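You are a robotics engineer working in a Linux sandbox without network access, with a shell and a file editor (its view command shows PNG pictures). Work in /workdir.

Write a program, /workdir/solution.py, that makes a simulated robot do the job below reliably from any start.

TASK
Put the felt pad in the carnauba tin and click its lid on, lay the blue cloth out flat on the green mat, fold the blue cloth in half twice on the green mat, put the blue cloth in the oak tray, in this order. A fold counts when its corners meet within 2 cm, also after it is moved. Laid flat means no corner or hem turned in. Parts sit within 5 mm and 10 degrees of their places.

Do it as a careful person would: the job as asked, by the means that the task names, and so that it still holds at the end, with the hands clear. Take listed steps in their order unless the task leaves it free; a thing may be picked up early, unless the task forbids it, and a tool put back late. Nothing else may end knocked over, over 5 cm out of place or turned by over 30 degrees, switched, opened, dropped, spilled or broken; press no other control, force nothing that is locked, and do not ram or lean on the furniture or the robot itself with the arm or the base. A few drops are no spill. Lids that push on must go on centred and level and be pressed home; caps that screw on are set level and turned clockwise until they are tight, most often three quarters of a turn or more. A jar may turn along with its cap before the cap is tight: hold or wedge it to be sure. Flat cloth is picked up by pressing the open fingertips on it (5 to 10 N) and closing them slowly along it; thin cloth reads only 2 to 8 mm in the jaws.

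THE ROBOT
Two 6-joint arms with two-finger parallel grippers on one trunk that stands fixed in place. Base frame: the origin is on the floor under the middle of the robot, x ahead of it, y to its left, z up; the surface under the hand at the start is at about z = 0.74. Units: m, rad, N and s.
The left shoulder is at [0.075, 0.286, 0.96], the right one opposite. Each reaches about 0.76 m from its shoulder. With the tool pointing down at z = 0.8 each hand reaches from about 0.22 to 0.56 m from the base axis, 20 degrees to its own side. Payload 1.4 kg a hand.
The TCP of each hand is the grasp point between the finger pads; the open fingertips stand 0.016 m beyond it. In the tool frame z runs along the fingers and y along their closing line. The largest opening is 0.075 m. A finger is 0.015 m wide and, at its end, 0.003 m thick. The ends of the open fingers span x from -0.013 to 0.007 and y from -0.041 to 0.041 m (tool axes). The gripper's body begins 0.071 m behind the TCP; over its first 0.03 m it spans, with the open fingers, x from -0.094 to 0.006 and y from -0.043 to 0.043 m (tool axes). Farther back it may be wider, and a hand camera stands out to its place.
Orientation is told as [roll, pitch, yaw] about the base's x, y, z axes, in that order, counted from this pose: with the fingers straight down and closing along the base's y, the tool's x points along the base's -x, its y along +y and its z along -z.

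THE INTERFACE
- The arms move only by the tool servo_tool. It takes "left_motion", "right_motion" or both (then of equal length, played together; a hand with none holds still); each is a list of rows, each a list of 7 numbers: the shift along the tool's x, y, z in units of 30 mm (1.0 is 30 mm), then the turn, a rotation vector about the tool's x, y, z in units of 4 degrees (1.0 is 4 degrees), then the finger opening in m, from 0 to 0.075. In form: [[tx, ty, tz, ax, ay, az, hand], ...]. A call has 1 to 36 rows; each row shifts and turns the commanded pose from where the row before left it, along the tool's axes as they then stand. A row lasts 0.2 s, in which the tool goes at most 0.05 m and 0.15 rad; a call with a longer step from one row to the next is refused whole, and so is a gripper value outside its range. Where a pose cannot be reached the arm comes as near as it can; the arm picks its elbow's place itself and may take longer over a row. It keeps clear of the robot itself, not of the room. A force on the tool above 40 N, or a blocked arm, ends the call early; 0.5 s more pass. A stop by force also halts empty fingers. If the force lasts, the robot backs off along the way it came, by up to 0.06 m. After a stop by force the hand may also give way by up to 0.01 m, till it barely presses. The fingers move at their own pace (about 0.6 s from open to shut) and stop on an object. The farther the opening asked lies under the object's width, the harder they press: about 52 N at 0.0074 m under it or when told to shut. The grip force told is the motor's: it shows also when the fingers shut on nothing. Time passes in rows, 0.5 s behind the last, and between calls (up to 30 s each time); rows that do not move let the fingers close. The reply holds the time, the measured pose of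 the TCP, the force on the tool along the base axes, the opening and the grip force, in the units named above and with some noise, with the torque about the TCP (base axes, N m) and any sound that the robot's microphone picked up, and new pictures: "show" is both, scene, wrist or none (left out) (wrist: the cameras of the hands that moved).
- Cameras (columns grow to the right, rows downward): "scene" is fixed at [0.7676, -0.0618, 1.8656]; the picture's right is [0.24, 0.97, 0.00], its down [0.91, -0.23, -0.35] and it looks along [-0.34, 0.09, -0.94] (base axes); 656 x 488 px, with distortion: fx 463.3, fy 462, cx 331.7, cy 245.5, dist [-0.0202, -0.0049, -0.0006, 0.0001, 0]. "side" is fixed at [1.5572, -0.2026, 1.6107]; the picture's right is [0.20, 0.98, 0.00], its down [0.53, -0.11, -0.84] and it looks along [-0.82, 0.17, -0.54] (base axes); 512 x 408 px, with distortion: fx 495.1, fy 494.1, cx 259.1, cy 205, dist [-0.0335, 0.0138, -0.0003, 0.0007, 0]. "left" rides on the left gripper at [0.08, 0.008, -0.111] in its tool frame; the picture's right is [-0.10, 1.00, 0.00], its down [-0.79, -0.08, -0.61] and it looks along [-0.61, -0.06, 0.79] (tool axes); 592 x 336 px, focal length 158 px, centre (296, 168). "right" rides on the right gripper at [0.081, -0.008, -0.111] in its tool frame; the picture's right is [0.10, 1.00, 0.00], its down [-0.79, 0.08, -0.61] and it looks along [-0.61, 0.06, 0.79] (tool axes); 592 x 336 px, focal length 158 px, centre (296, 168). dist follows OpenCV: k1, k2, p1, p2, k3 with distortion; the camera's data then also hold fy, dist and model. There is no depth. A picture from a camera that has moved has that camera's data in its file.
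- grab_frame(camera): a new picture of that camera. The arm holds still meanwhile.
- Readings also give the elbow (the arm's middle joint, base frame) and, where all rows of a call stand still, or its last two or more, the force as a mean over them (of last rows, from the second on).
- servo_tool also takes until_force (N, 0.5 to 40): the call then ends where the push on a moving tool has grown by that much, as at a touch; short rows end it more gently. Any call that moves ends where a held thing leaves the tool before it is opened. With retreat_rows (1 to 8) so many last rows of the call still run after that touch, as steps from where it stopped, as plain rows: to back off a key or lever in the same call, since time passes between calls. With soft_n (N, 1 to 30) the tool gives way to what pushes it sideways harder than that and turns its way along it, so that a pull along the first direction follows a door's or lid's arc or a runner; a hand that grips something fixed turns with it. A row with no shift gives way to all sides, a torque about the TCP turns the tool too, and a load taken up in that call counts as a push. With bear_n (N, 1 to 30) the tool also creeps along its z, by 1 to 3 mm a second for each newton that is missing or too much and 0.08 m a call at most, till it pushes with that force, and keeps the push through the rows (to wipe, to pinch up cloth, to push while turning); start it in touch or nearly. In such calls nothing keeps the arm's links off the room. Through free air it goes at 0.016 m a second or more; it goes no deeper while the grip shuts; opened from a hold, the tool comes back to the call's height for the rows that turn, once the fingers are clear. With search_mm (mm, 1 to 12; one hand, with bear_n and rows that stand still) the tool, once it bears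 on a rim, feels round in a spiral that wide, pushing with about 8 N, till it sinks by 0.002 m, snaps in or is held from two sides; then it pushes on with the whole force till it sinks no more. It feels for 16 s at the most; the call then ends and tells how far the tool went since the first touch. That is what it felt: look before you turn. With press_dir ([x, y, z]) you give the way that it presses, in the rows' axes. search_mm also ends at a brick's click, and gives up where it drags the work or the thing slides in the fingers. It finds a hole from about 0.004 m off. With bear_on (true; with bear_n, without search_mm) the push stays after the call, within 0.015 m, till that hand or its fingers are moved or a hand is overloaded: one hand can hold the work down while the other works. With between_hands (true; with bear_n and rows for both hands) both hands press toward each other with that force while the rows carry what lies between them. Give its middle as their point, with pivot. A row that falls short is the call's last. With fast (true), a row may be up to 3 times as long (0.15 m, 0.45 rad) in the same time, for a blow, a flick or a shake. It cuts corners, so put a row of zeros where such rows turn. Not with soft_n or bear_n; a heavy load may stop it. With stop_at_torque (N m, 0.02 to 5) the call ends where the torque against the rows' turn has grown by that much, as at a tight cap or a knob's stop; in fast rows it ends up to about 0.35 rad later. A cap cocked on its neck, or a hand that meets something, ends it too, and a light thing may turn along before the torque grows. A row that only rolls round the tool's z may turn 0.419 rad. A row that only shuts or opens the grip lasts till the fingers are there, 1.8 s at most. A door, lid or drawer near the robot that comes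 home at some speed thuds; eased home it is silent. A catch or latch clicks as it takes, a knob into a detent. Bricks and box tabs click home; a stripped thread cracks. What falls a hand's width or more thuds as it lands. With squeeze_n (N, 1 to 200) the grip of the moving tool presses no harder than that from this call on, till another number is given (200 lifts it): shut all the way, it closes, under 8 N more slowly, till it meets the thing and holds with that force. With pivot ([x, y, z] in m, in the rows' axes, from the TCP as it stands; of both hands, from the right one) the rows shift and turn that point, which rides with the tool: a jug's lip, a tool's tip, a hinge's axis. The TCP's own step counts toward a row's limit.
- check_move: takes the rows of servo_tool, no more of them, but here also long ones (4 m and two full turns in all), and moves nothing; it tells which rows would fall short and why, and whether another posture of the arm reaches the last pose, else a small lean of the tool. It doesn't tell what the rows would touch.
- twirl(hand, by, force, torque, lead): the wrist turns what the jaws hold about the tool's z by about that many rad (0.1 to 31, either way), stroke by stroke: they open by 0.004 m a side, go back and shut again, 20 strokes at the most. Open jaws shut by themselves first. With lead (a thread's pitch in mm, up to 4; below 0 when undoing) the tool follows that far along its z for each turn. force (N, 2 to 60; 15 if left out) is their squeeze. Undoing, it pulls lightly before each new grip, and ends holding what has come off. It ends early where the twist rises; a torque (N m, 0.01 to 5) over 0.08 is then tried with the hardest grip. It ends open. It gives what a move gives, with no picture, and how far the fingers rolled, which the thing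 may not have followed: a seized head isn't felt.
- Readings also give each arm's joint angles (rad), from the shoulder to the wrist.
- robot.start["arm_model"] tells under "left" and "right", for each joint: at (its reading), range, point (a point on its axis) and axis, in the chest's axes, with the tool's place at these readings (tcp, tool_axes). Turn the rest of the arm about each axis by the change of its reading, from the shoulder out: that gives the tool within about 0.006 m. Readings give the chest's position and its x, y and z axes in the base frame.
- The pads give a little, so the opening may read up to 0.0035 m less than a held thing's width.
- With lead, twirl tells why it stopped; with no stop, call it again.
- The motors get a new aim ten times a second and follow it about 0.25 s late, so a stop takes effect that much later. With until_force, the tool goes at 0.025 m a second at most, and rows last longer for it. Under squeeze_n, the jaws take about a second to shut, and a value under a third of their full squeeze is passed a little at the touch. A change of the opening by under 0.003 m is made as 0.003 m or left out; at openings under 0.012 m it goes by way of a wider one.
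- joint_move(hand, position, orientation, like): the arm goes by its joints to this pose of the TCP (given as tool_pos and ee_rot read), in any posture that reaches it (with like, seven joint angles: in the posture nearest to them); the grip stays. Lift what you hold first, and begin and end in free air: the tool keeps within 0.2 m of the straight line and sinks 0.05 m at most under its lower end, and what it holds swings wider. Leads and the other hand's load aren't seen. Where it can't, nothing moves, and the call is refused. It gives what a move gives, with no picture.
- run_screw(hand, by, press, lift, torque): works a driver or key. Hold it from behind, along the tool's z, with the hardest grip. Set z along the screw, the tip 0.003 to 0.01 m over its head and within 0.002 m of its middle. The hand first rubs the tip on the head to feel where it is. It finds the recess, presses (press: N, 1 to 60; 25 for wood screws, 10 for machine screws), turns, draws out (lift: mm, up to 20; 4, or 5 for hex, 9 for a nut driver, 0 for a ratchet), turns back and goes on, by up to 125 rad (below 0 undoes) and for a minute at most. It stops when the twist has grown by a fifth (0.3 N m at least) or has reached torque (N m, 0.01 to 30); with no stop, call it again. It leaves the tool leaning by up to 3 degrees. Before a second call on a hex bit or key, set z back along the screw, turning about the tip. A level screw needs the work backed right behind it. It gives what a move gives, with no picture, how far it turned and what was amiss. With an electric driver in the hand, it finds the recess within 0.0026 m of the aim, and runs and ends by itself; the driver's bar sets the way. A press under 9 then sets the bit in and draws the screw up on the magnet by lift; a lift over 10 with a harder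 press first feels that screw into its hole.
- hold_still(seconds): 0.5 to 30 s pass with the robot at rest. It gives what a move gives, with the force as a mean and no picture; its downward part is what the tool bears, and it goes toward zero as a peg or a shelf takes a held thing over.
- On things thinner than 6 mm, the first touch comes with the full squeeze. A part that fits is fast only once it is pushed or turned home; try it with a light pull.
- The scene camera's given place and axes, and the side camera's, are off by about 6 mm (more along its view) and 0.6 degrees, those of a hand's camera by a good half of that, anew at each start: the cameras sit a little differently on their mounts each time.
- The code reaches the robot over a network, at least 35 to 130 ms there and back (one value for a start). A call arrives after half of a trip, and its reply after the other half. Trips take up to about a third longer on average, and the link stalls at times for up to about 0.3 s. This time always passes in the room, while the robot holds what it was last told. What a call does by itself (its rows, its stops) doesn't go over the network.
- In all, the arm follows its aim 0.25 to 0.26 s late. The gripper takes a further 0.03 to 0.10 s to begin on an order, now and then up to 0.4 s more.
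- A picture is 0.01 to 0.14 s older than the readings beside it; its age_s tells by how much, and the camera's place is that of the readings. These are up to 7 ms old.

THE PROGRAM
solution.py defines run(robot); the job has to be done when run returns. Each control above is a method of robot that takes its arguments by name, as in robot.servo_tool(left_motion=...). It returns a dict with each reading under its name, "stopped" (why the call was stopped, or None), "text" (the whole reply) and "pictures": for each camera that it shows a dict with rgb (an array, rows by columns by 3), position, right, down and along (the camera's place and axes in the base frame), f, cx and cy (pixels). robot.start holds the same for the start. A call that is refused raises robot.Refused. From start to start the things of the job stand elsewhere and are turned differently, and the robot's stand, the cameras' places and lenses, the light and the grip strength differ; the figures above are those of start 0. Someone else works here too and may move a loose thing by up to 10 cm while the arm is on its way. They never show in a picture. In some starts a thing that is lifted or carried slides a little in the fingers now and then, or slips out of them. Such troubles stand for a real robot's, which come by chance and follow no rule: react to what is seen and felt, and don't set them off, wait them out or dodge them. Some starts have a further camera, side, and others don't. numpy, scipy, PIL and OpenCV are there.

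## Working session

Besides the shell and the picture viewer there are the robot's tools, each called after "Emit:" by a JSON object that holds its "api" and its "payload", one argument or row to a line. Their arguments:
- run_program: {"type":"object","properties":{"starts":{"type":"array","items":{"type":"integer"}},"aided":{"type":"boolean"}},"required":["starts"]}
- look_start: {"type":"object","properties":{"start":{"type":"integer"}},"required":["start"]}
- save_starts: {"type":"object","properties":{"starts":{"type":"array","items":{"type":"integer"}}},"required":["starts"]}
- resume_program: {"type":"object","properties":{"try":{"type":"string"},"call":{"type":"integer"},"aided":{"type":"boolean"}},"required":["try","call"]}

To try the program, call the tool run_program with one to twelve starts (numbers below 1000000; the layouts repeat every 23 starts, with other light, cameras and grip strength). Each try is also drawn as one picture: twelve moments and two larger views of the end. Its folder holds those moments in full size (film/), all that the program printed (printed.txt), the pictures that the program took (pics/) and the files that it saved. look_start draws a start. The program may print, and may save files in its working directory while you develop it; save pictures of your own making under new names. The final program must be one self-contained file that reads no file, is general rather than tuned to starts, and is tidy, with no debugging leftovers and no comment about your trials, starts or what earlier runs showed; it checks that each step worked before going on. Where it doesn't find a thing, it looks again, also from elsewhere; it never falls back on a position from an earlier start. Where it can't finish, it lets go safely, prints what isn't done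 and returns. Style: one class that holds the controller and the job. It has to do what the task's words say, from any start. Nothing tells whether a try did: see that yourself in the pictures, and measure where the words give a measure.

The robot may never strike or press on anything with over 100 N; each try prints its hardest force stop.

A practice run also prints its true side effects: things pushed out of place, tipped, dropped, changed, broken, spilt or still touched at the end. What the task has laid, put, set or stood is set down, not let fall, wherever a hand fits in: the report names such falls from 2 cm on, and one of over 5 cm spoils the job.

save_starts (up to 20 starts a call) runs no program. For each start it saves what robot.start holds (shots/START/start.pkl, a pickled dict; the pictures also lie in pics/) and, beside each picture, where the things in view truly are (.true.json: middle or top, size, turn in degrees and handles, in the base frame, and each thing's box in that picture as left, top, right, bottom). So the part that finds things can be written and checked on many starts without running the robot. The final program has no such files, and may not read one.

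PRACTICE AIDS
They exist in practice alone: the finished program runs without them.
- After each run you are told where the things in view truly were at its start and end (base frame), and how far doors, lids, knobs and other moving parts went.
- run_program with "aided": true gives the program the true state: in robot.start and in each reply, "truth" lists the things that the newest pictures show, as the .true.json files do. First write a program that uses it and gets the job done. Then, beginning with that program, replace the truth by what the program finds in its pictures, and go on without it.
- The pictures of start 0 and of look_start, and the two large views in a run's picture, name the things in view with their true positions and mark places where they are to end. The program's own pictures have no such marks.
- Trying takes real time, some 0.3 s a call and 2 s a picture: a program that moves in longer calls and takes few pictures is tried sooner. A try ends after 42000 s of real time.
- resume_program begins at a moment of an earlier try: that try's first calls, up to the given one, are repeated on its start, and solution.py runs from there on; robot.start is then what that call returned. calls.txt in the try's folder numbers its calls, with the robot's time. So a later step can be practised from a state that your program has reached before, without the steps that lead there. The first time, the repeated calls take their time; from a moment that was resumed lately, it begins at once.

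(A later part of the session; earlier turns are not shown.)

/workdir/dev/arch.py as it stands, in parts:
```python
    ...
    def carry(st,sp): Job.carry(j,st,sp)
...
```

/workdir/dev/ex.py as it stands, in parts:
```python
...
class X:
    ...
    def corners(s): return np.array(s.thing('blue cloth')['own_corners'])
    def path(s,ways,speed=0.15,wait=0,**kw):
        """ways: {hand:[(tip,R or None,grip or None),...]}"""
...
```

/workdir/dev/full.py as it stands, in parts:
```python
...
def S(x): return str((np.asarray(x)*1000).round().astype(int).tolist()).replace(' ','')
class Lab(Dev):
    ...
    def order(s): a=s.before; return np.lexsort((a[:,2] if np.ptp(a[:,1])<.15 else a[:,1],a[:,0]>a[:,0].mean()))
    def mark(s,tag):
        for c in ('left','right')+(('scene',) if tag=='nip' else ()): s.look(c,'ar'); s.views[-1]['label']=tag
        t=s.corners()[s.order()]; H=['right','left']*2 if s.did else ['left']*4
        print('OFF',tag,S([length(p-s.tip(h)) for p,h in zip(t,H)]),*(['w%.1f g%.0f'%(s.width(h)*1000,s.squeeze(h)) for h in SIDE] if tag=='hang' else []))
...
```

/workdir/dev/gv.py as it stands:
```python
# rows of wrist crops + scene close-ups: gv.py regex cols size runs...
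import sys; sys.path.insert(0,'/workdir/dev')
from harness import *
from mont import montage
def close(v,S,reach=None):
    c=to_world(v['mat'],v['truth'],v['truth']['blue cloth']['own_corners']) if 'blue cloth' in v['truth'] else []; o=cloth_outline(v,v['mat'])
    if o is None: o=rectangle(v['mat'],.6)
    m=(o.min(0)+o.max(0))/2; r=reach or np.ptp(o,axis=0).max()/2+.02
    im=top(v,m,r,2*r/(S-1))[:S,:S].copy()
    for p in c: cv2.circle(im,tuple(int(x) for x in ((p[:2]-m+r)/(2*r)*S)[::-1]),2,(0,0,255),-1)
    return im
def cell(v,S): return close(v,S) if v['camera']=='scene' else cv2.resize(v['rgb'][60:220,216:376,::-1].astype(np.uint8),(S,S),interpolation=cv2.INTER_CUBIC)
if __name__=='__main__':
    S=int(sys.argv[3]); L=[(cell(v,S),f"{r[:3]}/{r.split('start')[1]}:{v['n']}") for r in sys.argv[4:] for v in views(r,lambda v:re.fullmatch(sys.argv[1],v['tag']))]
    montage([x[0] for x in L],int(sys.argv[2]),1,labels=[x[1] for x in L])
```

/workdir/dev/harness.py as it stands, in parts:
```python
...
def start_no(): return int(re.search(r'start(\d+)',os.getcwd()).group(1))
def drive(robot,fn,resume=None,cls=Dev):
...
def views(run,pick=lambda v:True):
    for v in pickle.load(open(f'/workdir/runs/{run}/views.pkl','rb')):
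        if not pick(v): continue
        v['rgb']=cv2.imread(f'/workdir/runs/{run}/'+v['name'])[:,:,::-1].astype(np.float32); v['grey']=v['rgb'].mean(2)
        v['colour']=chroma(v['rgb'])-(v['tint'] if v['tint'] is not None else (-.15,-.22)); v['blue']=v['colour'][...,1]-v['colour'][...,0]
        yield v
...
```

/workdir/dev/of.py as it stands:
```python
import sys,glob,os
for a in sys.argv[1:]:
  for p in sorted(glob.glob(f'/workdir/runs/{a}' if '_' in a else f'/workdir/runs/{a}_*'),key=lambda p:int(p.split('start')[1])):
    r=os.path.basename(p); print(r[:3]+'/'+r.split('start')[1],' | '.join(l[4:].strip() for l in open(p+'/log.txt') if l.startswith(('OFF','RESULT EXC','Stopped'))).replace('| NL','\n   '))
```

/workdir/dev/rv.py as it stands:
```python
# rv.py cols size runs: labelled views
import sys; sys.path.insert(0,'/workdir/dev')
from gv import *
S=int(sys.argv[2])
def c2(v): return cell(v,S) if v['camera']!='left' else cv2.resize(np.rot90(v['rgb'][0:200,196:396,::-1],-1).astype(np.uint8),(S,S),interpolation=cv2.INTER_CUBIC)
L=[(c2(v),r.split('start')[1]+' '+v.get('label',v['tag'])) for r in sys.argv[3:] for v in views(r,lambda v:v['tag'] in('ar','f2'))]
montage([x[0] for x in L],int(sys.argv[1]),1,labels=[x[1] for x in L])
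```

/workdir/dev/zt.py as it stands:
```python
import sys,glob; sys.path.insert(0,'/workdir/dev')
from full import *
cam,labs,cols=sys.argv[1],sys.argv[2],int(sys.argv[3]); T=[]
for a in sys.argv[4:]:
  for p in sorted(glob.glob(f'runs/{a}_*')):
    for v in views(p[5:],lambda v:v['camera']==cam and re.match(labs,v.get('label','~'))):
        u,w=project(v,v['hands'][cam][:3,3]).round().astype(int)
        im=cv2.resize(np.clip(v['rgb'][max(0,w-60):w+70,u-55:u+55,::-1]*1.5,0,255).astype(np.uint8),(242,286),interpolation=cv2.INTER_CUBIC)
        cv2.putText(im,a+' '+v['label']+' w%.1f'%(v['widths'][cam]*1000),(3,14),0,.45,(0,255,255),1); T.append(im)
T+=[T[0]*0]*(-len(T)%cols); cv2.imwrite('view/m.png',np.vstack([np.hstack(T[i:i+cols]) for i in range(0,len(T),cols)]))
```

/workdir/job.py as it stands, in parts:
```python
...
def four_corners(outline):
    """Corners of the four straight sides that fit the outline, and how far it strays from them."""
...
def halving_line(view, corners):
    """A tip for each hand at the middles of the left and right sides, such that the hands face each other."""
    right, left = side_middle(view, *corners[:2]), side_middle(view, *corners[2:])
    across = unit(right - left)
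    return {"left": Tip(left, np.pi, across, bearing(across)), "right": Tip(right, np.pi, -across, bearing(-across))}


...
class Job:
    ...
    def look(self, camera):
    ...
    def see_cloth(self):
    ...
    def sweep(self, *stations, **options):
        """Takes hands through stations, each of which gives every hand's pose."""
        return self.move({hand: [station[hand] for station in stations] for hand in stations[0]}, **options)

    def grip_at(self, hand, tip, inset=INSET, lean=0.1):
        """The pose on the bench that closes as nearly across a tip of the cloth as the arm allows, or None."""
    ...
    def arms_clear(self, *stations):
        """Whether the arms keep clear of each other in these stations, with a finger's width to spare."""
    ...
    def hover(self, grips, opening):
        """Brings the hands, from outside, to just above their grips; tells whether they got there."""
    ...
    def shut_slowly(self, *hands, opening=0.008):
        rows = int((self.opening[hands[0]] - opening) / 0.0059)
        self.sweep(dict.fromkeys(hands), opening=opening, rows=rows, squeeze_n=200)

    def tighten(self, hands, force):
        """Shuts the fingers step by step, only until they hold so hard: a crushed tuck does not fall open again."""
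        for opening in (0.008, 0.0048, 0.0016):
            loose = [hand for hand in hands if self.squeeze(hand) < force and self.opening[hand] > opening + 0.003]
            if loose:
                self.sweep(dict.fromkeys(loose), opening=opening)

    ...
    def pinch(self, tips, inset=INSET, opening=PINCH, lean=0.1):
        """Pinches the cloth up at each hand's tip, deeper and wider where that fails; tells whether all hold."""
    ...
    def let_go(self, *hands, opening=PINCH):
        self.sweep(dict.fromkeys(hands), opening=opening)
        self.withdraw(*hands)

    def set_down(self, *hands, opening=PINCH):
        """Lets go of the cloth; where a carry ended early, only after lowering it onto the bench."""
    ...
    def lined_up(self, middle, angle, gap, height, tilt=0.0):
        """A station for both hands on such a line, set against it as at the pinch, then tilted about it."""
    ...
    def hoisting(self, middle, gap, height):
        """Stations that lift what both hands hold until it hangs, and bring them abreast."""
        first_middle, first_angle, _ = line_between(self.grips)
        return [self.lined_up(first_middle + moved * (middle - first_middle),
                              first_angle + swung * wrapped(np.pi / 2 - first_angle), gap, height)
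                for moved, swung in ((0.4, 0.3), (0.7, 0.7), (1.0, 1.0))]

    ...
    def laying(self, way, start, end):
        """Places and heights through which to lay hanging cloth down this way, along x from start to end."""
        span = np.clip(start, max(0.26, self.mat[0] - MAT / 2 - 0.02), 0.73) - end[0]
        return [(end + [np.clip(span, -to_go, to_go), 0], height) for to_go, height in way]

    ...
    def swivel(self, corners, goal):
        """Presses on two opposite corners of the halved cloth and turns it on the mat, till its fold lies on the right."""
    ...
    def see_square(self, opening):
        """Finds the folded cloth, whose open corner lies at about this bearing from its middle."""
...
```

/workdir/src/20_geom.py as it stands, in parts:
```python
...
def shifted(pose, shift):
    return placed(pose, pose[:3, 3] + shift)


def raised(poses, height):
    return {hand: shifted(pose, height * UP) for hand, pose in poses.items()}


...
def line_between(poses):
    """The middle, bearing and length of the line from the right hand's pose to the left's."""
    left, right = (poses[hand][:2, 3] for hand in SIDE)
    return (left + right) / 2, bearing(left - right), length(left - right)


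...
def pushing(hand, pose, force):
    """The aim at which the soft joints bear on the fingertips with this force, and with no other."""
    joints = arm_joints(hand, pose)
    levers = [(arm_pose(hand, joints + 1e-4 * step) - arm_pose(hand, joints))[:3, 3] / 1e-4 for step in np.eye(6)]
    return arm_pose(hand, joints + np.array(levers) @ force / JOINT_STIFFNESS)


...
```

Emit:
{"api": "resume_program", "payload": {
  "try": "069_start5",
  "call": 219,
  "aided": true
}}

```text
start 5: the program ran to its end; ended at 478 s after 24 calls; force stops 0; side effects: none; picture: runs/142_start5/film.png
truly, at the start (base frame, m): felt pad middle [0.456, -0.479, 0.757], turned -21.0 degrees; carnauba tin lid middle [0.469, -0.628, 0.765], turned -111.0 degrees; blue cloth middle [0.556, 0.204, 0.76], its own corners [[0.527, 0.264, 0.741], [0.475, 0.183, 0.753], [0.625, 0.195, 0.741], [0.6, 0.32, 0.741]], 22% lying open; green mat top [0.52, -0.13, 0.74], turned -90.0 degrees; oak tray top [0.483, -0.466, 0.748], turned -21.0 degrees; carnauba wax tin middle [0.38, -0.594, 0.769], turned -21.0 degrees; oak tray middle [0.468, -0.505, 0.756], turned -21.0 degrees
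truly, at the end (base frame, m): carnauba tin lid middle [0.422, -0.594, 0.787], turned -72.0 degrees; blue cloth middle [0.579, -0.032, 0.747], its own corners [[0.634, 0.045, 0.743], [0.631, 0.05, 0.742], [0.607, 0.033, 0.768], [0.615, 0.04, 0.774]], 22% lying open; green mat top [0.52, -0.13, 0.74], turned -90.0 degrees; oak tray top [0.523, -0.465, 0.748], turned -21.0 degrees; carnauba wax tin middle [0.422, -0.594, 0.769], turned -12.0 degrees; oak tray middle [0.508, -0.505, 0.756], turned -21.0 degrees
 real 133 cpu 1
```

Emit:
{"api": "resume_program", "payload": {
  "try": "069_start11",
  "call": 194,
  "aided": true
}}

```text
start 11: the program ran to its end; ended at 426 s after 25 calls; force stops 0; side effects: none; picture: runs/143_start11/film.png
truly, at the start (base frame, m): felt pad middle [0.442, -0.253, 0.757], turned 67.0 degrees; carnauba tin lid middle [0.59, -0.246, 0.765], turned -23.0 degrees; blue cloth middle [0.518, 0.39, 0.757], its own corners [[0.458, 0.41, 0.741], [0.441, 0.318, 0.75], [0.608, 0.396, 0.741], [0.552, 0.52, 0.745]], 24% lying open; green mat top [0.47, 0.02, 0.74], turned -90.0 degrees; oak tray top [0.429, -0.226, 0.748], turned 67.0 degrees; oak tray middle [0.468, -0.242, 0.756], turned 67.0 degrees; carnauba wax tin middle [0.553, -0.333, 0.769], turned 67.0 degrees
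truly, at the end (base frame, m): carnauba tin lid middle [0.59, -0.457, 0.787], turned -32.0 degrees; blue cloth middle [0.523, -0.005, 0.746], its own corners [[0.589, 0.071, 0.741], [0.583, 0.075, 0.742], [0.611, 0.043, 0.773], [0.604, 0.05, 0.761]], 25% lying open; green mat top [0.47, 0.02, 0.74], turned -90.0 degrees; oak tray top [0.463, -0.351, 0.748], turned 68.0 degrees
 real 144 cpu 1
```

Emit:
{"api": "resume_program", "payload": {
  "try": "098_start102",
  "call": 236,
  "aided": true
}}

```text
start 102: the program ran to its end; ended at 441 s after 29 calls; force stops 0; side effects: none; picture: runs/144_start102/film.png
truly, at the start (base frame, m): felt pad middle [0.414, -0.396, 0.757], turned 37.0 degrees; carnauba tin lid middle [0.546, -0.465, 0.765], turned -53.0 degrees; blue cloth middle [0.516, 0.183, 0.759], its own corners [[0.48, 0.238, 0.741], [0.416, 0.174, 0.743], [0.593, 0.181, 0.741], [0.618, 0.275, 0.741]], 23% lying open; green mat top [0.47, -0.13, 0.74], turned -90.0 degrees; oak tray top [0.417, -0.366, 0.748], turned 37.0 degrees; carnauba wax tin middle [0.47, -0.522, 0.769], turned 37.0 degrees; oak tray middle [0.442, -0.4, 0.756], turned 37.0 degrees
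truly, at the end (base frame, m): carnauba tin lid middle [0.473, -0.614, 0.787], turned -63.0 degrees; blue cloth middle [0.552, -0.039, 0.747], its own corners [[0.594, 0.042, 0.745], [0.601, 0.037, 0.744], [0.585, 0.026, 0.758], [0.586, 0.03, 0.765]], 23% lying open; green mat top [0.47, -0.13, 0.74], turned -90.0 degrees; oak tray top [0.418, -0.459, 0.748], turned 37.0 degrees; oak tray middle [0.444, -0.492, 0.756], turned 37.0 degrees; carnauba wax tin middle [0.473, -0.614, 0.769], turned 44.0 degrees
 real 109 cpu 1
```

```bash
cd /workdir; python dev/of.py 142 143 144; python dev/rv.py 6 260 142_start5 143_start11 144_start102
```

```text
142/5 low [[3,-5,5]] =8 | lean 0.20 0.70 | nip [[-6,6,18],[-5,8,24]] w4.8 g10 w3.4 g14 | laid [[-13,9,14],[-15,12,19],[20,30,-15],[23,25,-13]] w4.8 g10 w3.4 g15 | off [[3,-5,1],[-16,-10,32],[-24,-17,26]] =39 | #241 cl saw 30 =39 [29,12,32]
143/11 low [[-5,3,1]] =6 | lean 0.20 0.70 | nip [[-10,8,10],[-8,5,11]] w3.2 g15 w9.3 g26 | laid [[-13,9,9],[-11,7,11],[31,24,-22],[25,27,-21]] w3.2 g15 w9.3 g26 | off [[-6,4,1],[22,-28,32],[15,-21,20]] =53 | #219 cl saw 52 =53 [3,43,32]
144/102 low [[-2,2,1]] =3 | lean 0.20 0.70 | nip [[-8,10,-4],[-8,9,7]] w3.8 g18 w3.3 g15 | laid [[-2,9,-11],[-5,9,-1],[20,22,-31],[14,29,-31]] w3.8 g19 w3.3 g15 | off [[-7,5,1],[-15,-7,21],[-16,-11,14]] =27 | #265 cl saw 23 =27 [19,8,21]
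```

View /workdir/view/m.png

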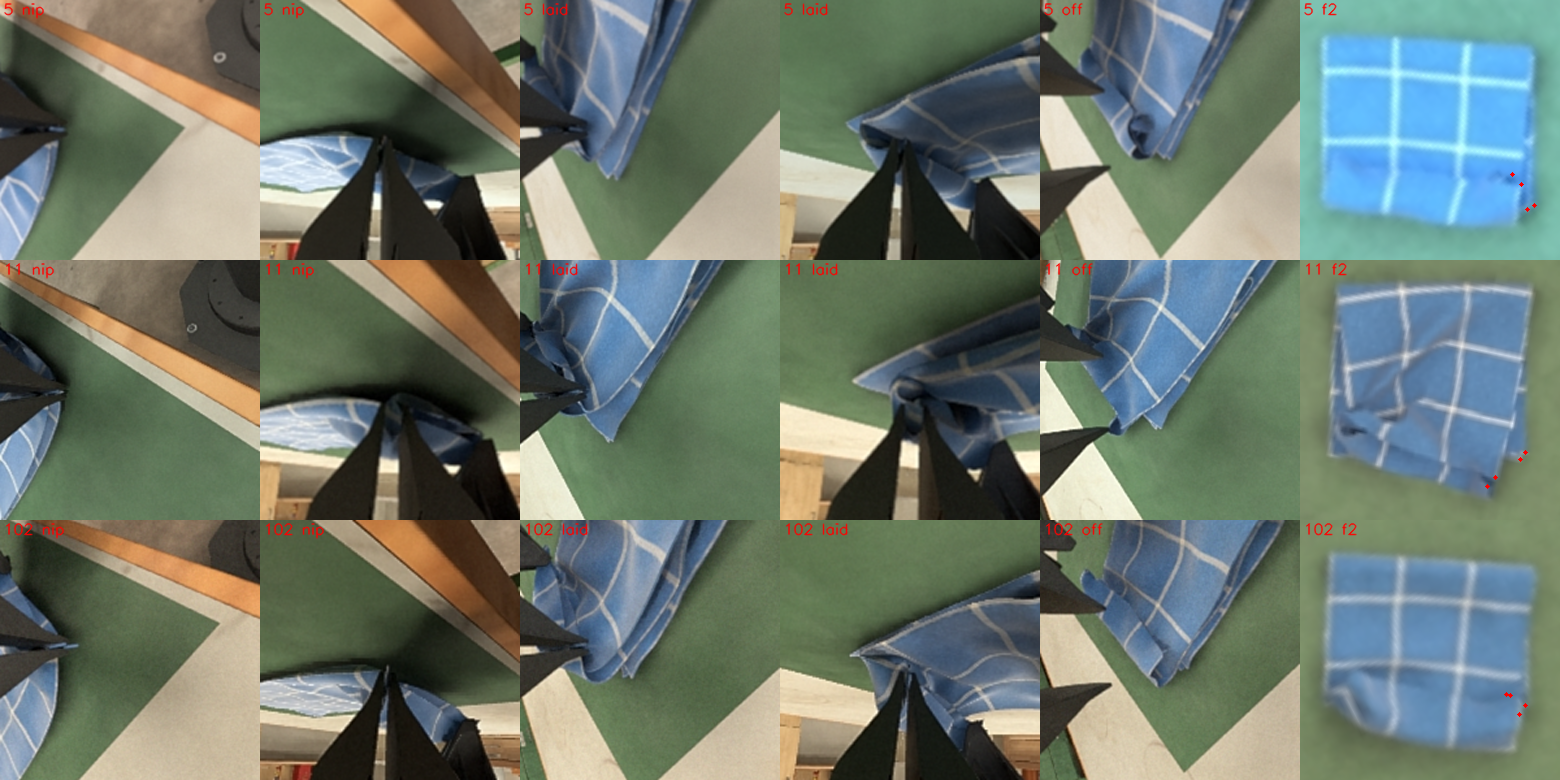

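```bash
cd /workdir; cat > dev/lip.py <<'EOF'
from arch import *
FLAT={102:('098',198),104:('098',347),107:('098',310),4:('068',129),1:('068',73),11:('069',171),21:('068',97),5:('069',197),0:('069',144)}
def flat_state(): r,n=FLAT[start_no()]; return ('%s_start%d'%(r,start_no()),n)
def fold1(j,bias):
    j.did=None; c=four_corners(j.see_cloth())[0]; tips={h:t._replace(place=t.place+[bias,0]) for h,t in halving_line(j.scene,c).items()}
    assert j.pinch(tips,.018,WIDE_PINCH,.1)
    middle,_,gap=line_between(j.grips); end=np.array([max(.37,j.mat[0]-.17),middle[1]]); way=j.laying(HALVING,end[0]+.26,end)
    j.carry(j.hoisting(way[0][0],gap+.004,way[0][1]+.03)); j.carry([j.lined_up(p,np.pi/2,gap+.004,h,.7) for p,h in way],.12); j.set_down(*SIDE,opening=.024)
    j.did='f1'; j.swivel(four_corners(j.see_cloth())[0],[j.spot[0],np.clip(0,j.mat[1]-.1,j.mat[1]+.1)])
def lip(j,inset=(-.004,.018),lean=(0.,.62),op=WIDE_PINCH,more=.002,tilt=.7,force=6.5,bias=0.):
    c=four_corners(j.see_cloth())[0]; tips=halving_line(j.scene,c); j.did=None; o=j.order(); inset=dict(zip(SIDE,inset)); lean=dict(zip(SIDE,lean))
    def X(tag): j.look('left','ar'); j.views[-1]['label']=tag; print('OFF',tag,S((j.corners()-j.before)[o][:,0]*[1,1,-1,-1]))
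    g={h:shifted(j.grip_at(h,t,inset[h],lean[h]),[bias,0,0]) for h,t in tips.items()}; print('OFF NL sw',S(j.before[o][[0,2]]-j.before[o][[1,3]]))
    assert j.arms_clear({h:shifted(p,[0,.005*SIDE[h],0]) for h,p in g.items()}); j.hover(g,op); P={h:pushing(h,p,-force*UP) for h,p in g.items()}
    j.sweep(g,P,rows=2); X('press'); j.shut_slowly(*SIDE,opening=.03); X('30'); j.shut_slowly(*SIDE); j.tighten(g,7)
    j.sweep(raised(g,.002)); j.tighten(g,3); j.sweep(raised(g,.02),rows=2); j.mark('nip')
    end=max(.37,j.mat[0]-.17); mid,_,gap=line_between(j.grips); gap+=more
    way=j.laying(HALVING,end+.23,np.array([end,mid[1]]))
    j.carry(j.hoisting(way[0][0],gap,way[0][1]+.025)); j.mark('hang')
    j.carry([j.lined_up(p,np.pi/2,gap,h,tilt) for p,h in way],.12); j.mark('laid')
    j.let_go(*SIDE,opening=.024); j.see_square(np.pi/4); t=j.corners()[o][[1,0,2,3]]; print('OFF L',S(t[1:]-t[0]))
EOF
cat > solution.py <<'EOF'
import sys; sys.path.insert(0,'/workdir/dev')
from lip import *
def run(robot): drive(robot,lambda j:(fold1(j,.007),lip(j))[1],resume=flat_state(),cls=Lab)
EOF
```

```text
(no output)
```

Emit:
{"api": "resume_program", "payload": {
  "try": "069_start5",
  "call": 197,
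  "aided": true
}}

```text
start 5: the program ran to its end; ended at 473 s after 53 calls; force stops 0; side effects: none; picture: runs/145_start5/film.png
truly, at the start (base frame, m): felt pad middle [0.456, -0.479, 0.757], turned -21.0 degrees; carnauba tin lid middle [0.469, -0.628, 0.765], turned -111.0 degrees; blue cloth middle [0.556, 0.204, 0.76], its own corners [[0.527, 0.264, 0.741], [0.475, 0.183, 0.753], [0.625, 0.195, 0.741], [0.6, 0.32, 0.741]], 22% lying open; green mat top [0.52, -0.13, 0.74], turned -90.0 degrees; oak tray top [0.483, -0.466, 0.748], turned -21.0 degrees; carnauba wax tin middle [0.38, -0.594, 0.769], turned -21.0 degrees; oak tray middle [0.468, -0.505, 0.756], turned -21.0 degrees
truly, at the end (base frame, m): felt pad middle [0.423, -0.595, 0.777], turned -30.0 degrees; carnauba tin lid middle [0.422, -0.594, 0.787], turned -72.0 degrees; blue cloth middle [0.444, -0.058, 0.747], its own corners [[0.504, 0.046, 0.744], [0.563, -0.049, 0.748], [0.555, -0.058, 0.741], [0.512, 0.022, 0.741]], 31% lying open; green mat top [0.52, -0.13, 0.74], turned -90.0 degrees; oak tray top [0.523, -0.465, 0.748], turned -21.0 degrees; carnauba wax tin middle [0.422, -0.594, 0.769], turned -12.0 degrees; oak tray middle [0.508, -0.505, 0.756], turned -21.0 degrees
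EXC RuntimeError('the cloth is not folded square') real 314 cpu 2
```

Emit:
{"api": "resume_program", "payload": {
  "try": "098_start102",
  "call": 198,
  "aided": true
}}

```text
start 102: the program ran to its end; ended at 424 s after 56 calls; force stops 0; side effects: none; picture: runs/146_start102/film.png
truly, at the start (base frame, m): felt pad middle [0.414, -0.396, 0.757], turned 37.0 degrees; carnauba tin lid middle [0.546, -0.465, 0.765], turned -53.0 degrees; blue cloth middle [0.516, 0.183, 0.759], its own corners [[0.48, 0.238, 0.741], [0.416, 0.174, 0.743], [0.593, 0.181, 0.741], [0.618, 0.275, 0.741]], 23% lying open; green mat top [0.47, -0.13, 0.74], turned -90.0 degrees; oak tray top [0.417, -0.366, 0.748], turned 37.0 degrees; carnauba wax tin middle [0.47, -0.522, 0.769], turned 37.0 degrees; oak tray middle [0.442, -0.4, 0.756], turned 37.0 degrees
truly, at the end (base frame, m): felt pad middle [0.473, -0.613, 0.777], turned 31.0 degrees; carnauba tin lid middle [0.473, -0.614, 0.787], turned -63.0 degrees; blue cloth middle [0.438, -0.034, 0.744], its own corners [[0.516, 0.045, 0.749], [0.53, 0.022, 0.751], [0.511, 0.048, 0.742], [0.506, 0.047, 0.741]], 27% lying open; green mat top [0.47, -0.13, 0.74], turned -90.0 degrees; oak tray top [0.418, -0.459, 0.748], turned 37.0 degrees; oak tray middle [0.444, -0.492, 0.756], turned 37.0 degrees; carnauba wax tin middle [0.473, -0.614, 0.769], turned 44.0 degrees
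 real 332 cpu 2
```

```bash
cd /workdir; python dev/of.py 145 146; python dev/zt.py left '.' 5 145 146
```

```text
145/5 f1 #214 [[-25,13,2],[3,10,1]] m10 | sw #221  m11 
    sw [[14,25,-2],[11,-5,-1]] | press [0,1,1,1] | 30 [24,22,19,16] | nip [122,141,148,140] | hang [194,139,191,109] w8.4 g15 w5.0 g6 | laid [210,140,212,128] | LT EXC RuntimeError('the cloth is not folded square')
146/102 f1 #218 [[-8,3,11],[5,1,1]] m4 | sw #225  m3 
    sw [[3,8,-11],[2,-4,-1]] | press [0,0,0,0] | 30 [22,22,21,21] | nip [129,130,144,138] | hang [132,132,152,133] w3.3 g15 w3.9 g21 | laid [134,129,155,138] | #254 li saw 37 =36 [6,35,10] | L [[5,1,1],[24,-25,10],[10,-2,8]]
```

View /workdir/view/m.png

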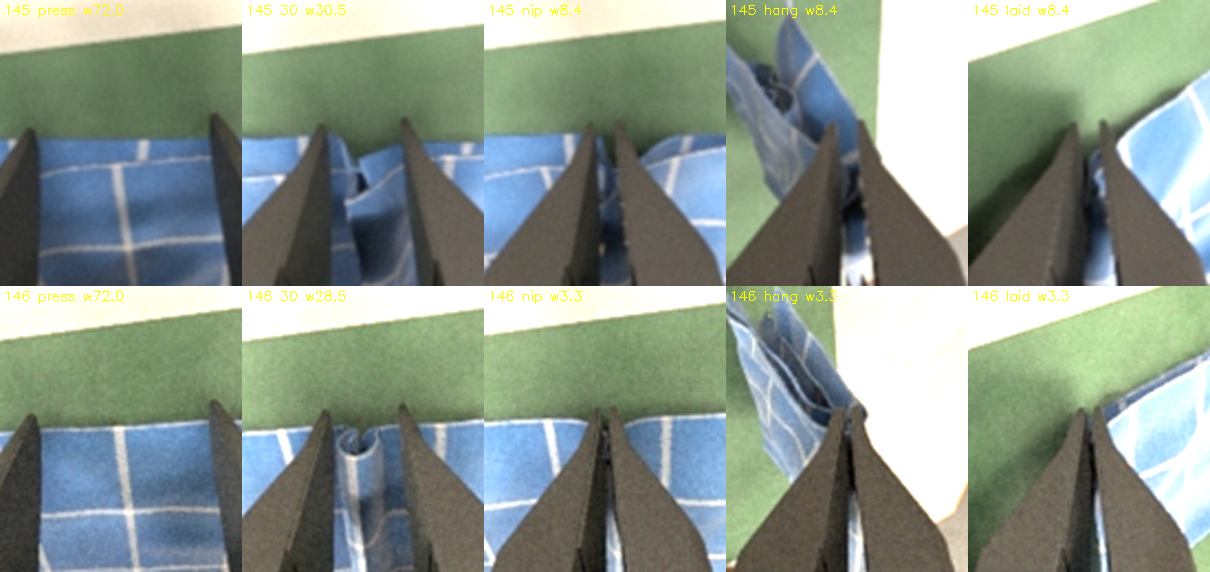

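```bash
cd /workdir; ls; wc -l src/*.py; cat src/10_head.py src/20_geom.py
```

```text
__pycache__
build.sh
dev
job.py
pics
runs
shots
solution.py
src
src_old_064
src_old_067
src_old_068
src_old_093
src_old_101
start0
view
   66 src/10_head.py
  214 src/20_geom.py
  152 src/30_vision.py
   96 src/40_tray_vision.py
  110 src/42_cloth_vision.py
  243 src/50_ctrl.py
  245 src/60_tray.py
  387 src/70_cloth.py
    3 src/90_tail.py
 1516 total
"""Packs a waxing kit away: pad into the tin, lid on, cloth laid flat, folded twice, into the tray.

The mat's edges tie the scene camera and both arms into one frame, in which all places are told.
A pose is a 4 x 4 matrix with the tool's axes and the point between the fingertips.
"""
import re
from collections import namedtuple
from contextlib import suppress
from itertools import permutations, product

import cv2
import numpy as np
from scipy import ndimage
from scipy.interpolate import interp1d
from scipy.optimize import least_squares
from scipy.spatial.transform import Rotation

# The things of the job (m).
TABLE = 0.74
MAT = 0.44
CLOTH = 0.325
TRAY_FLOOR, LEDGE_TOP, TRAY_TOP = TABLE + 0.008, TABLE + 0.018, TABLE + 0.032
TRAY_INNER, TRAY_WALL, TRAY_OUTER, TRAY_LEDGE = 0.104, 0.109, 0.114, 0.198  # from the middle of its well
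RUN_UP = 0.31  # from the folded cloth to the middle of the well
Round = namedtuple("Round", "name radius height look bite squeeze", defaults=[None, None])
PAD = Round("felt pad", 0.0195, 0.019, "felt", bite=0.0065, squeeze=15)
TIN = Round("tin", 0.025, 0.032, "wax")  # as it stands out of the ledge
LID = Round("lid", 0.028, 0.013, "metal", bite=0.009, squeeze=200)
RIM = LEDGE_TOP + TIN.height
WAX = LEDGE_TOP + 0.0095  # what the pad lies on in the tin
SEAT = LEDGE_TOP + 0.023  # the lower edge of the lid on the tin
WOOD, BLUE = -0.25, 0.28  # against the mat, wood is less blue than the first, the cloth more than the second

# The robot.
SIDE = {"left": 1, "right": -1}
OTHER = {"left": "right", "right": "left"}
OPEN, WIDE_PINCH, PINCH = 0.075, 0.072, 0.038
INSET = 0.02  # from a corner of the cloth to the pinch
FEELING = np.array([[0, 0], [-2, 2], [-2, -2], [3, 0], [0, 4], [0, -4]]) / 1000  # steps aside where a part jams
# Ways of laying hanging cloth down (distance still to go, height): shallow while its hem lands.
LAYING = (0.45, 0.32), (0.27, 0.268), (0.17, 0.195), (0.05, 0.045), (0.0, 0.007)
HALVING = (0.26, 0.152), (0.125, 0.103), (0.042, 0.04), (0.0, 0.012)
ROW_TIME, ROW_SHIFT, ROW_TURN, MOST_ROWS = 0.2, 0.03, np.radians(4), 36
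UPPER_ARM, FOREARM, WRIST, ELBOW_SET = 0.264, 0.2522, 0.074, 0.2405
TIP_BEYOND_TCP = 0.016
TIP_FROM_WRIST = np.array([0.0441, 0.0, 0.1664 + TIP_BEYOND_TCP])
HAND_CAMERA = np.array([0.081, 0.0, -0.128])
OPEN_TIPS = np.array([[0.0058, -0.0395, 0.0], [0.0058, 0.0395, 0.0]])  # as the hand's camera sees them
JOINTS_LOW = np.array([-1.4, -1.2, 0.75, -1.45, 0.2, -1.95])
JOINTS_HIGH = np.array([1.4, 1.9, 2.9, 1.47, 2.95, 1.95])
JOINTS_SPARE = np.array([0.1, 0.1, 0.15, 0.06, 0.1, 0.1])
JOINT_STIFFNESS = np.array([80.0, 80.0, 80.0, 10.0, 10.0, 10.0])  # N m / rad
TILTS = sorted(0.04 * np.arange(-16, 43), key=abs)
FINGERS_DOWN = np.diag([-1.0, 1.0, -1.0])
UP = np.array([0.0, 0.0, 1.0])

# How an arm differs from its readings: joint offsets (6), sag (4), shift and turn of its
# mount (6), shift and turn of its camera (6). What is usual, and the spread about that.
USUAL_ERRORS = np.r_[0, 0.004, 0.009, 0, 0, 0, 0.001, 0, 0.0073, 0.002, 0, 0, 0, 0, -0.018, 0, np.zeros(6)]
ERROR_SPREAD = np.r_[0.006, 0.008, 0.008, 0.06, 0.02, 0.04, 0.0003, 0.0005, 0.001, 0.0015,
                     0.025, 0.02, 0.005, 0.003, 0.004, 0.01, 0.0025, 0.0025, 0.004, 0.006, 0.006, 0.006]

Square = namedtuple("Square", "corners tip apart")  # the folded cloth, its open corner, and the spread there
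Tip = namedtuple("Tip", "place angle inward yaw", defaults=[None])  # yaw: of the hand, if it matters


# ---------------------------------------------------------------- geometry

def turn(axis, angle):
    """Rotation about the x, y or z axis."""
    i, j = {"x": (1, 2), "y": (2, 0), "z": (0, 1)}[axis]
    matrix = np.eye(3)
    matrix[i, i] = matrix[j, j] = np.cos(angle)
    matrix[j, i], matrix[i, j] = np.sin(angle), -np.sin(angle)
    return matrix


def pose_of(point, axes):
    pose = np.eye(4)
    pose[:3, :3], pose[:3, 3] = axes, point
    return pose


def nudge(values):
    """The pose made by a shift and a rotation vector."""
    return pose_of(values[:3], cv2.Rodrigues(np.array(values[3:6], float))[0])


def placed(pose, point):
    return pose_of(point, pose[:3, :3])


def shifted(pose, shift):
    return placed(pose, pose[:3, 3] + shift)


def raised(poses, height):
    return {hand: shifted(pose, height * UP) for hand, pose in poses.items()}


def yaw_of(pose):
    """The heading of a tool, counted as if it were swung upright."""
    axes = pose[:3, :3] @ FINGERS_DOWN
    return np.arctan2(axes[1, 0] - axes[0, 1], axes[0, 0] + axes[1, 1])


def carried(pose, points):
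    return np.asarray(points) @ pose[:3, :3].T + pose[:3, 3]


def turn_between(first, second):
    return Rotation.from_matrix(first[:3, :3].T @ second[:3, :3]).as_rotvec()


def blend(first, second, part):
    axes = first[:3, :3] @ cv2.Rodrigues(turn_between(first, second) * part)[0]
    return pose_of(first[:3, 3] * (1 - part) + second[:3, 3] * part, axes)


def at_height(points, height):
    points = np.asarray(points, float)[..., :2]
    return np.concatenate([points, np.full(points.shape[:-1] + (1,), height)], axis=-1)


def length(vectors):
    return np.linalg.norm(vectors, axis=-1)


def unit(vectors):
    return vectors / (length(vectors)[..., None] + 1e-12)


def heading(angle):
    return np.stack([np.cos(angle), np.sin(angle)], axis=-1)


def bearing(vector):
    return np.arctan2(vector[..., 1], vector[..., 0])


def wrapped(angle, period=2 * np.pi):
    return (angle + period / 2) % period - period / 2


def from_frame(frame, points):
    """Points told in a frame (x, y, yaw) on the table, as places on the table."""
    return np.asarray(points) @ turn("z", frame[2])[:2, :2].T + frame[:2]


def into_frame(frame, points):
    return (np.asarray(points)[..., :2] - frame[:2]) @ turn("z", frame[2])[:2, :2]


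def rectangle(frame, size):
    """Corners in the order near right, far right, far left, near left (at yaw 0)."""
    return from_frame(frame, np.array([[-1, -1], [1, -1], [1, 1], [-1, 1]]) * np.asarray(size) / 2)


def line_between(poses):
    """The middle, bearing and length of the line from the right hand's pose to the left's."""
    left, right = (poses[hand][:2, 3] for hand in SIDE)
    return (left + right) / 2, bearing(left - right), length(left - right)


def sides_of(corners):
    return zip(corners, np.roll(corners, -1, axis=0))


def aside(first, second, points):
    """How far points lie to the left of the line from first to second."""
    return (points - first) @ heading(bearing(second - first) + np.pi / 2)


# ---------------------------------------------------------------- arms

def shoulder(hand):
    return np.array([0.06, 0.3 * SIDE[hand], 0.96])


def arm_pose(hand, joints):
    side = SIDE[hand]
    slopes = np.array([joints[1], joints[1] + joints[2] - ELBOW_SET, joints[1:4].sum()])
    links = np.array([UPPER_ARM, FOREARM, WRIST])
    swing = turn("z", -side * joints[0])
    wrist = swing @ [0.02 + links @ np.sin(slopes), 0, links @ np.cos(slopes)]
    axes = (swing @ turn("y", slopes[2] - np.pi) @ turn("x", side * (joints[4] - np.pi / 2))
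            @ turn("z", side * joints[5]) @ FINGERS_DOWN)
    return pose_of(shoulder(hand) + wrist + axes @ TIP_FROM_WRIST, axes)


def arm_joints(hand, pose):
    side = SIDE[hand]
    wrist = carried(pose, -TIP_FROM_WRIST) - shoulder(hand)
    swing = bearing(wrist)
    axes = turn("z", -swing) @ pose[:3, :3] @ FINGERS_DOWN
    lean = -np.arctan2(axes[0, 2], axes[2, 2])
    tilt = -np.arcsin(np.clip(axes[1, 2], -1, 1))
    roll = np.arctan2(axes[1, 0], axes[1, 1])
    out = length(wrist[:2]) - 0.02 - WRIST * np.sin(lean)
    up = wrist[2] + WRIST * np.cos(lean)
    cosine = (out ** 2 + up ** 2 - UPPER_ARM ** 2 - FOREARM ** 2) / (2 * UPPER_ARM * FOREARM)
    bend = np.arccos(np.clip(cosine, -1, 1))
    lift = np.arctan2(out, up) - np.arctan2(FOREARM * np.sin(bend), UPPER_ARM + FOREARM * np.cos(bend))
    elbow = bend + ELBOW_SET
    return np.array([-side * swing, lift, elbow, np.pi - lean - lift - elbow,
                     np.pi / 2 + side * tilt, side * roll])


def reaches(hand, pose):
    joints = arm_joints(hand, pose)
    return bool((joints > JOINTS_LOW).all() and (joints < JOINTS_HIGH).all())


def within_limits(hand, pose):
    joints, low = arm_joints(hand, pose), JOINTS_LOW - JOINTS_SPARE
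    drawn_in = max(0, low[2] - joints[2]) * np.array([0, -0.5, 1, -0.5, 0, 0])
    return arm_pose(hand, np.clip(joints + drawn_in, low, JOINTS_HIGH + JOINTS_SPARE))


def has_room(pose):
    """Whether a hand and its camera keep clear of the bench and of the robot's chest."""
    (x, y, z), camera = pose[:3, 3], carried(pose, HAND_CAMERA)
    off_chest = z > 0.9 or min(abs(y), abs(camera[1])) > 0.48 or (x > 0.235 and camera[0] > 0.183)
    return off_chest and camera[2] > TABLE + 0.03


def true_pose(hand, joints, errors):
    """Where the hand is when its joints read so."""
    wrist_load = 1.3 * np.sin(joints[1:4].sum())
    elbow_load = wrist_load + 5 * np.sin(joints[1] + joints[2] - ELBOW_SET)
    shoulder_load = elbow_load + 8 * np.sin(joints[1])
    sag = [0, errors[6] * shoulder_load, errors[7] * elbow_load,
           errors[8] * wrist_load + errors[9] * np.tanh(10 * wrist_load), 0, 0]
    pose = shifted(arm_pose(hand, joints + errors[:6] + sag), -shoulder(hand))
    return shifted(nudge(errors[10:16]) @ pose, shoulder(hand))


def pushing(hand, pose, force):
    """The aim at which the soft joints bear on the fingertips with this force, and with no other."""
    joints = arm_joints(hand, pose)
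    levers = [(arm_pose(hand, joints + 1e-4 * step) - arm_pose(hand, joints))[:3, 3] / 1e-4 for step in np.eye(6)]
    return arm_pose(hand, joints + np.array(levers) @ force / JOINT_STIFFNESS)


def row_between(first, second, opening):
    """The row of servo_tool that leads from one pose to the next."""
    tcp = [0, 0, -TIP_BEYOND_TCP]
    shift = (carried(second, tcp) - carried(first, tcp)) @ first[:3, :3]
    return np.r_[shift / ROW_SHIFT, turn_between(first, second) / ROW_TURN, np.clip(opening, 0, OPEN)].tolist()


def rows_between(first, second, speed):
    return 1 + int(max(length(second[:3, 3] - first[:3, 3]) / (speed * ROW_TIME),
                       length(turn_between(first, second)) / 0.14))


def calmed(track):
    """A track of (pose, opening) averaged over one swing of the hanging cloth, so that it sets off none."""
    track = track[:1] + track + track[-1:] * 2
    points = ndimage.uniform_filter1d([pose[:3, 3] for pose, _ in track], 5, axis=0, mode="nearest")
    return [(placed(pose, point), opening) for (pose, opening), point in zip(track, points)]


def outward(hand, point):
    return bearing(np.asarray(point)[:2] - shoulder(hand)[:2])


def leaning(point, yaw, lean):
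    """Fingertips level with each other, leaning from straight down toward the heading yaw."""
    return pose_of(point, turn("z", yaw) @ turn("y", -lean) @ FINGERS_DOWN)


def turned(pose, angle):
    return pose_of(pose[:3, 3], turn("z", angle) @ pose[:3, :3])


def tilted(pose, toward, angle):
    return pose_of(pose[:3, 3], turn("z", toward) @ turn("y", -angle) @ turn("z", -toward) @ pose[:3, :3])
```

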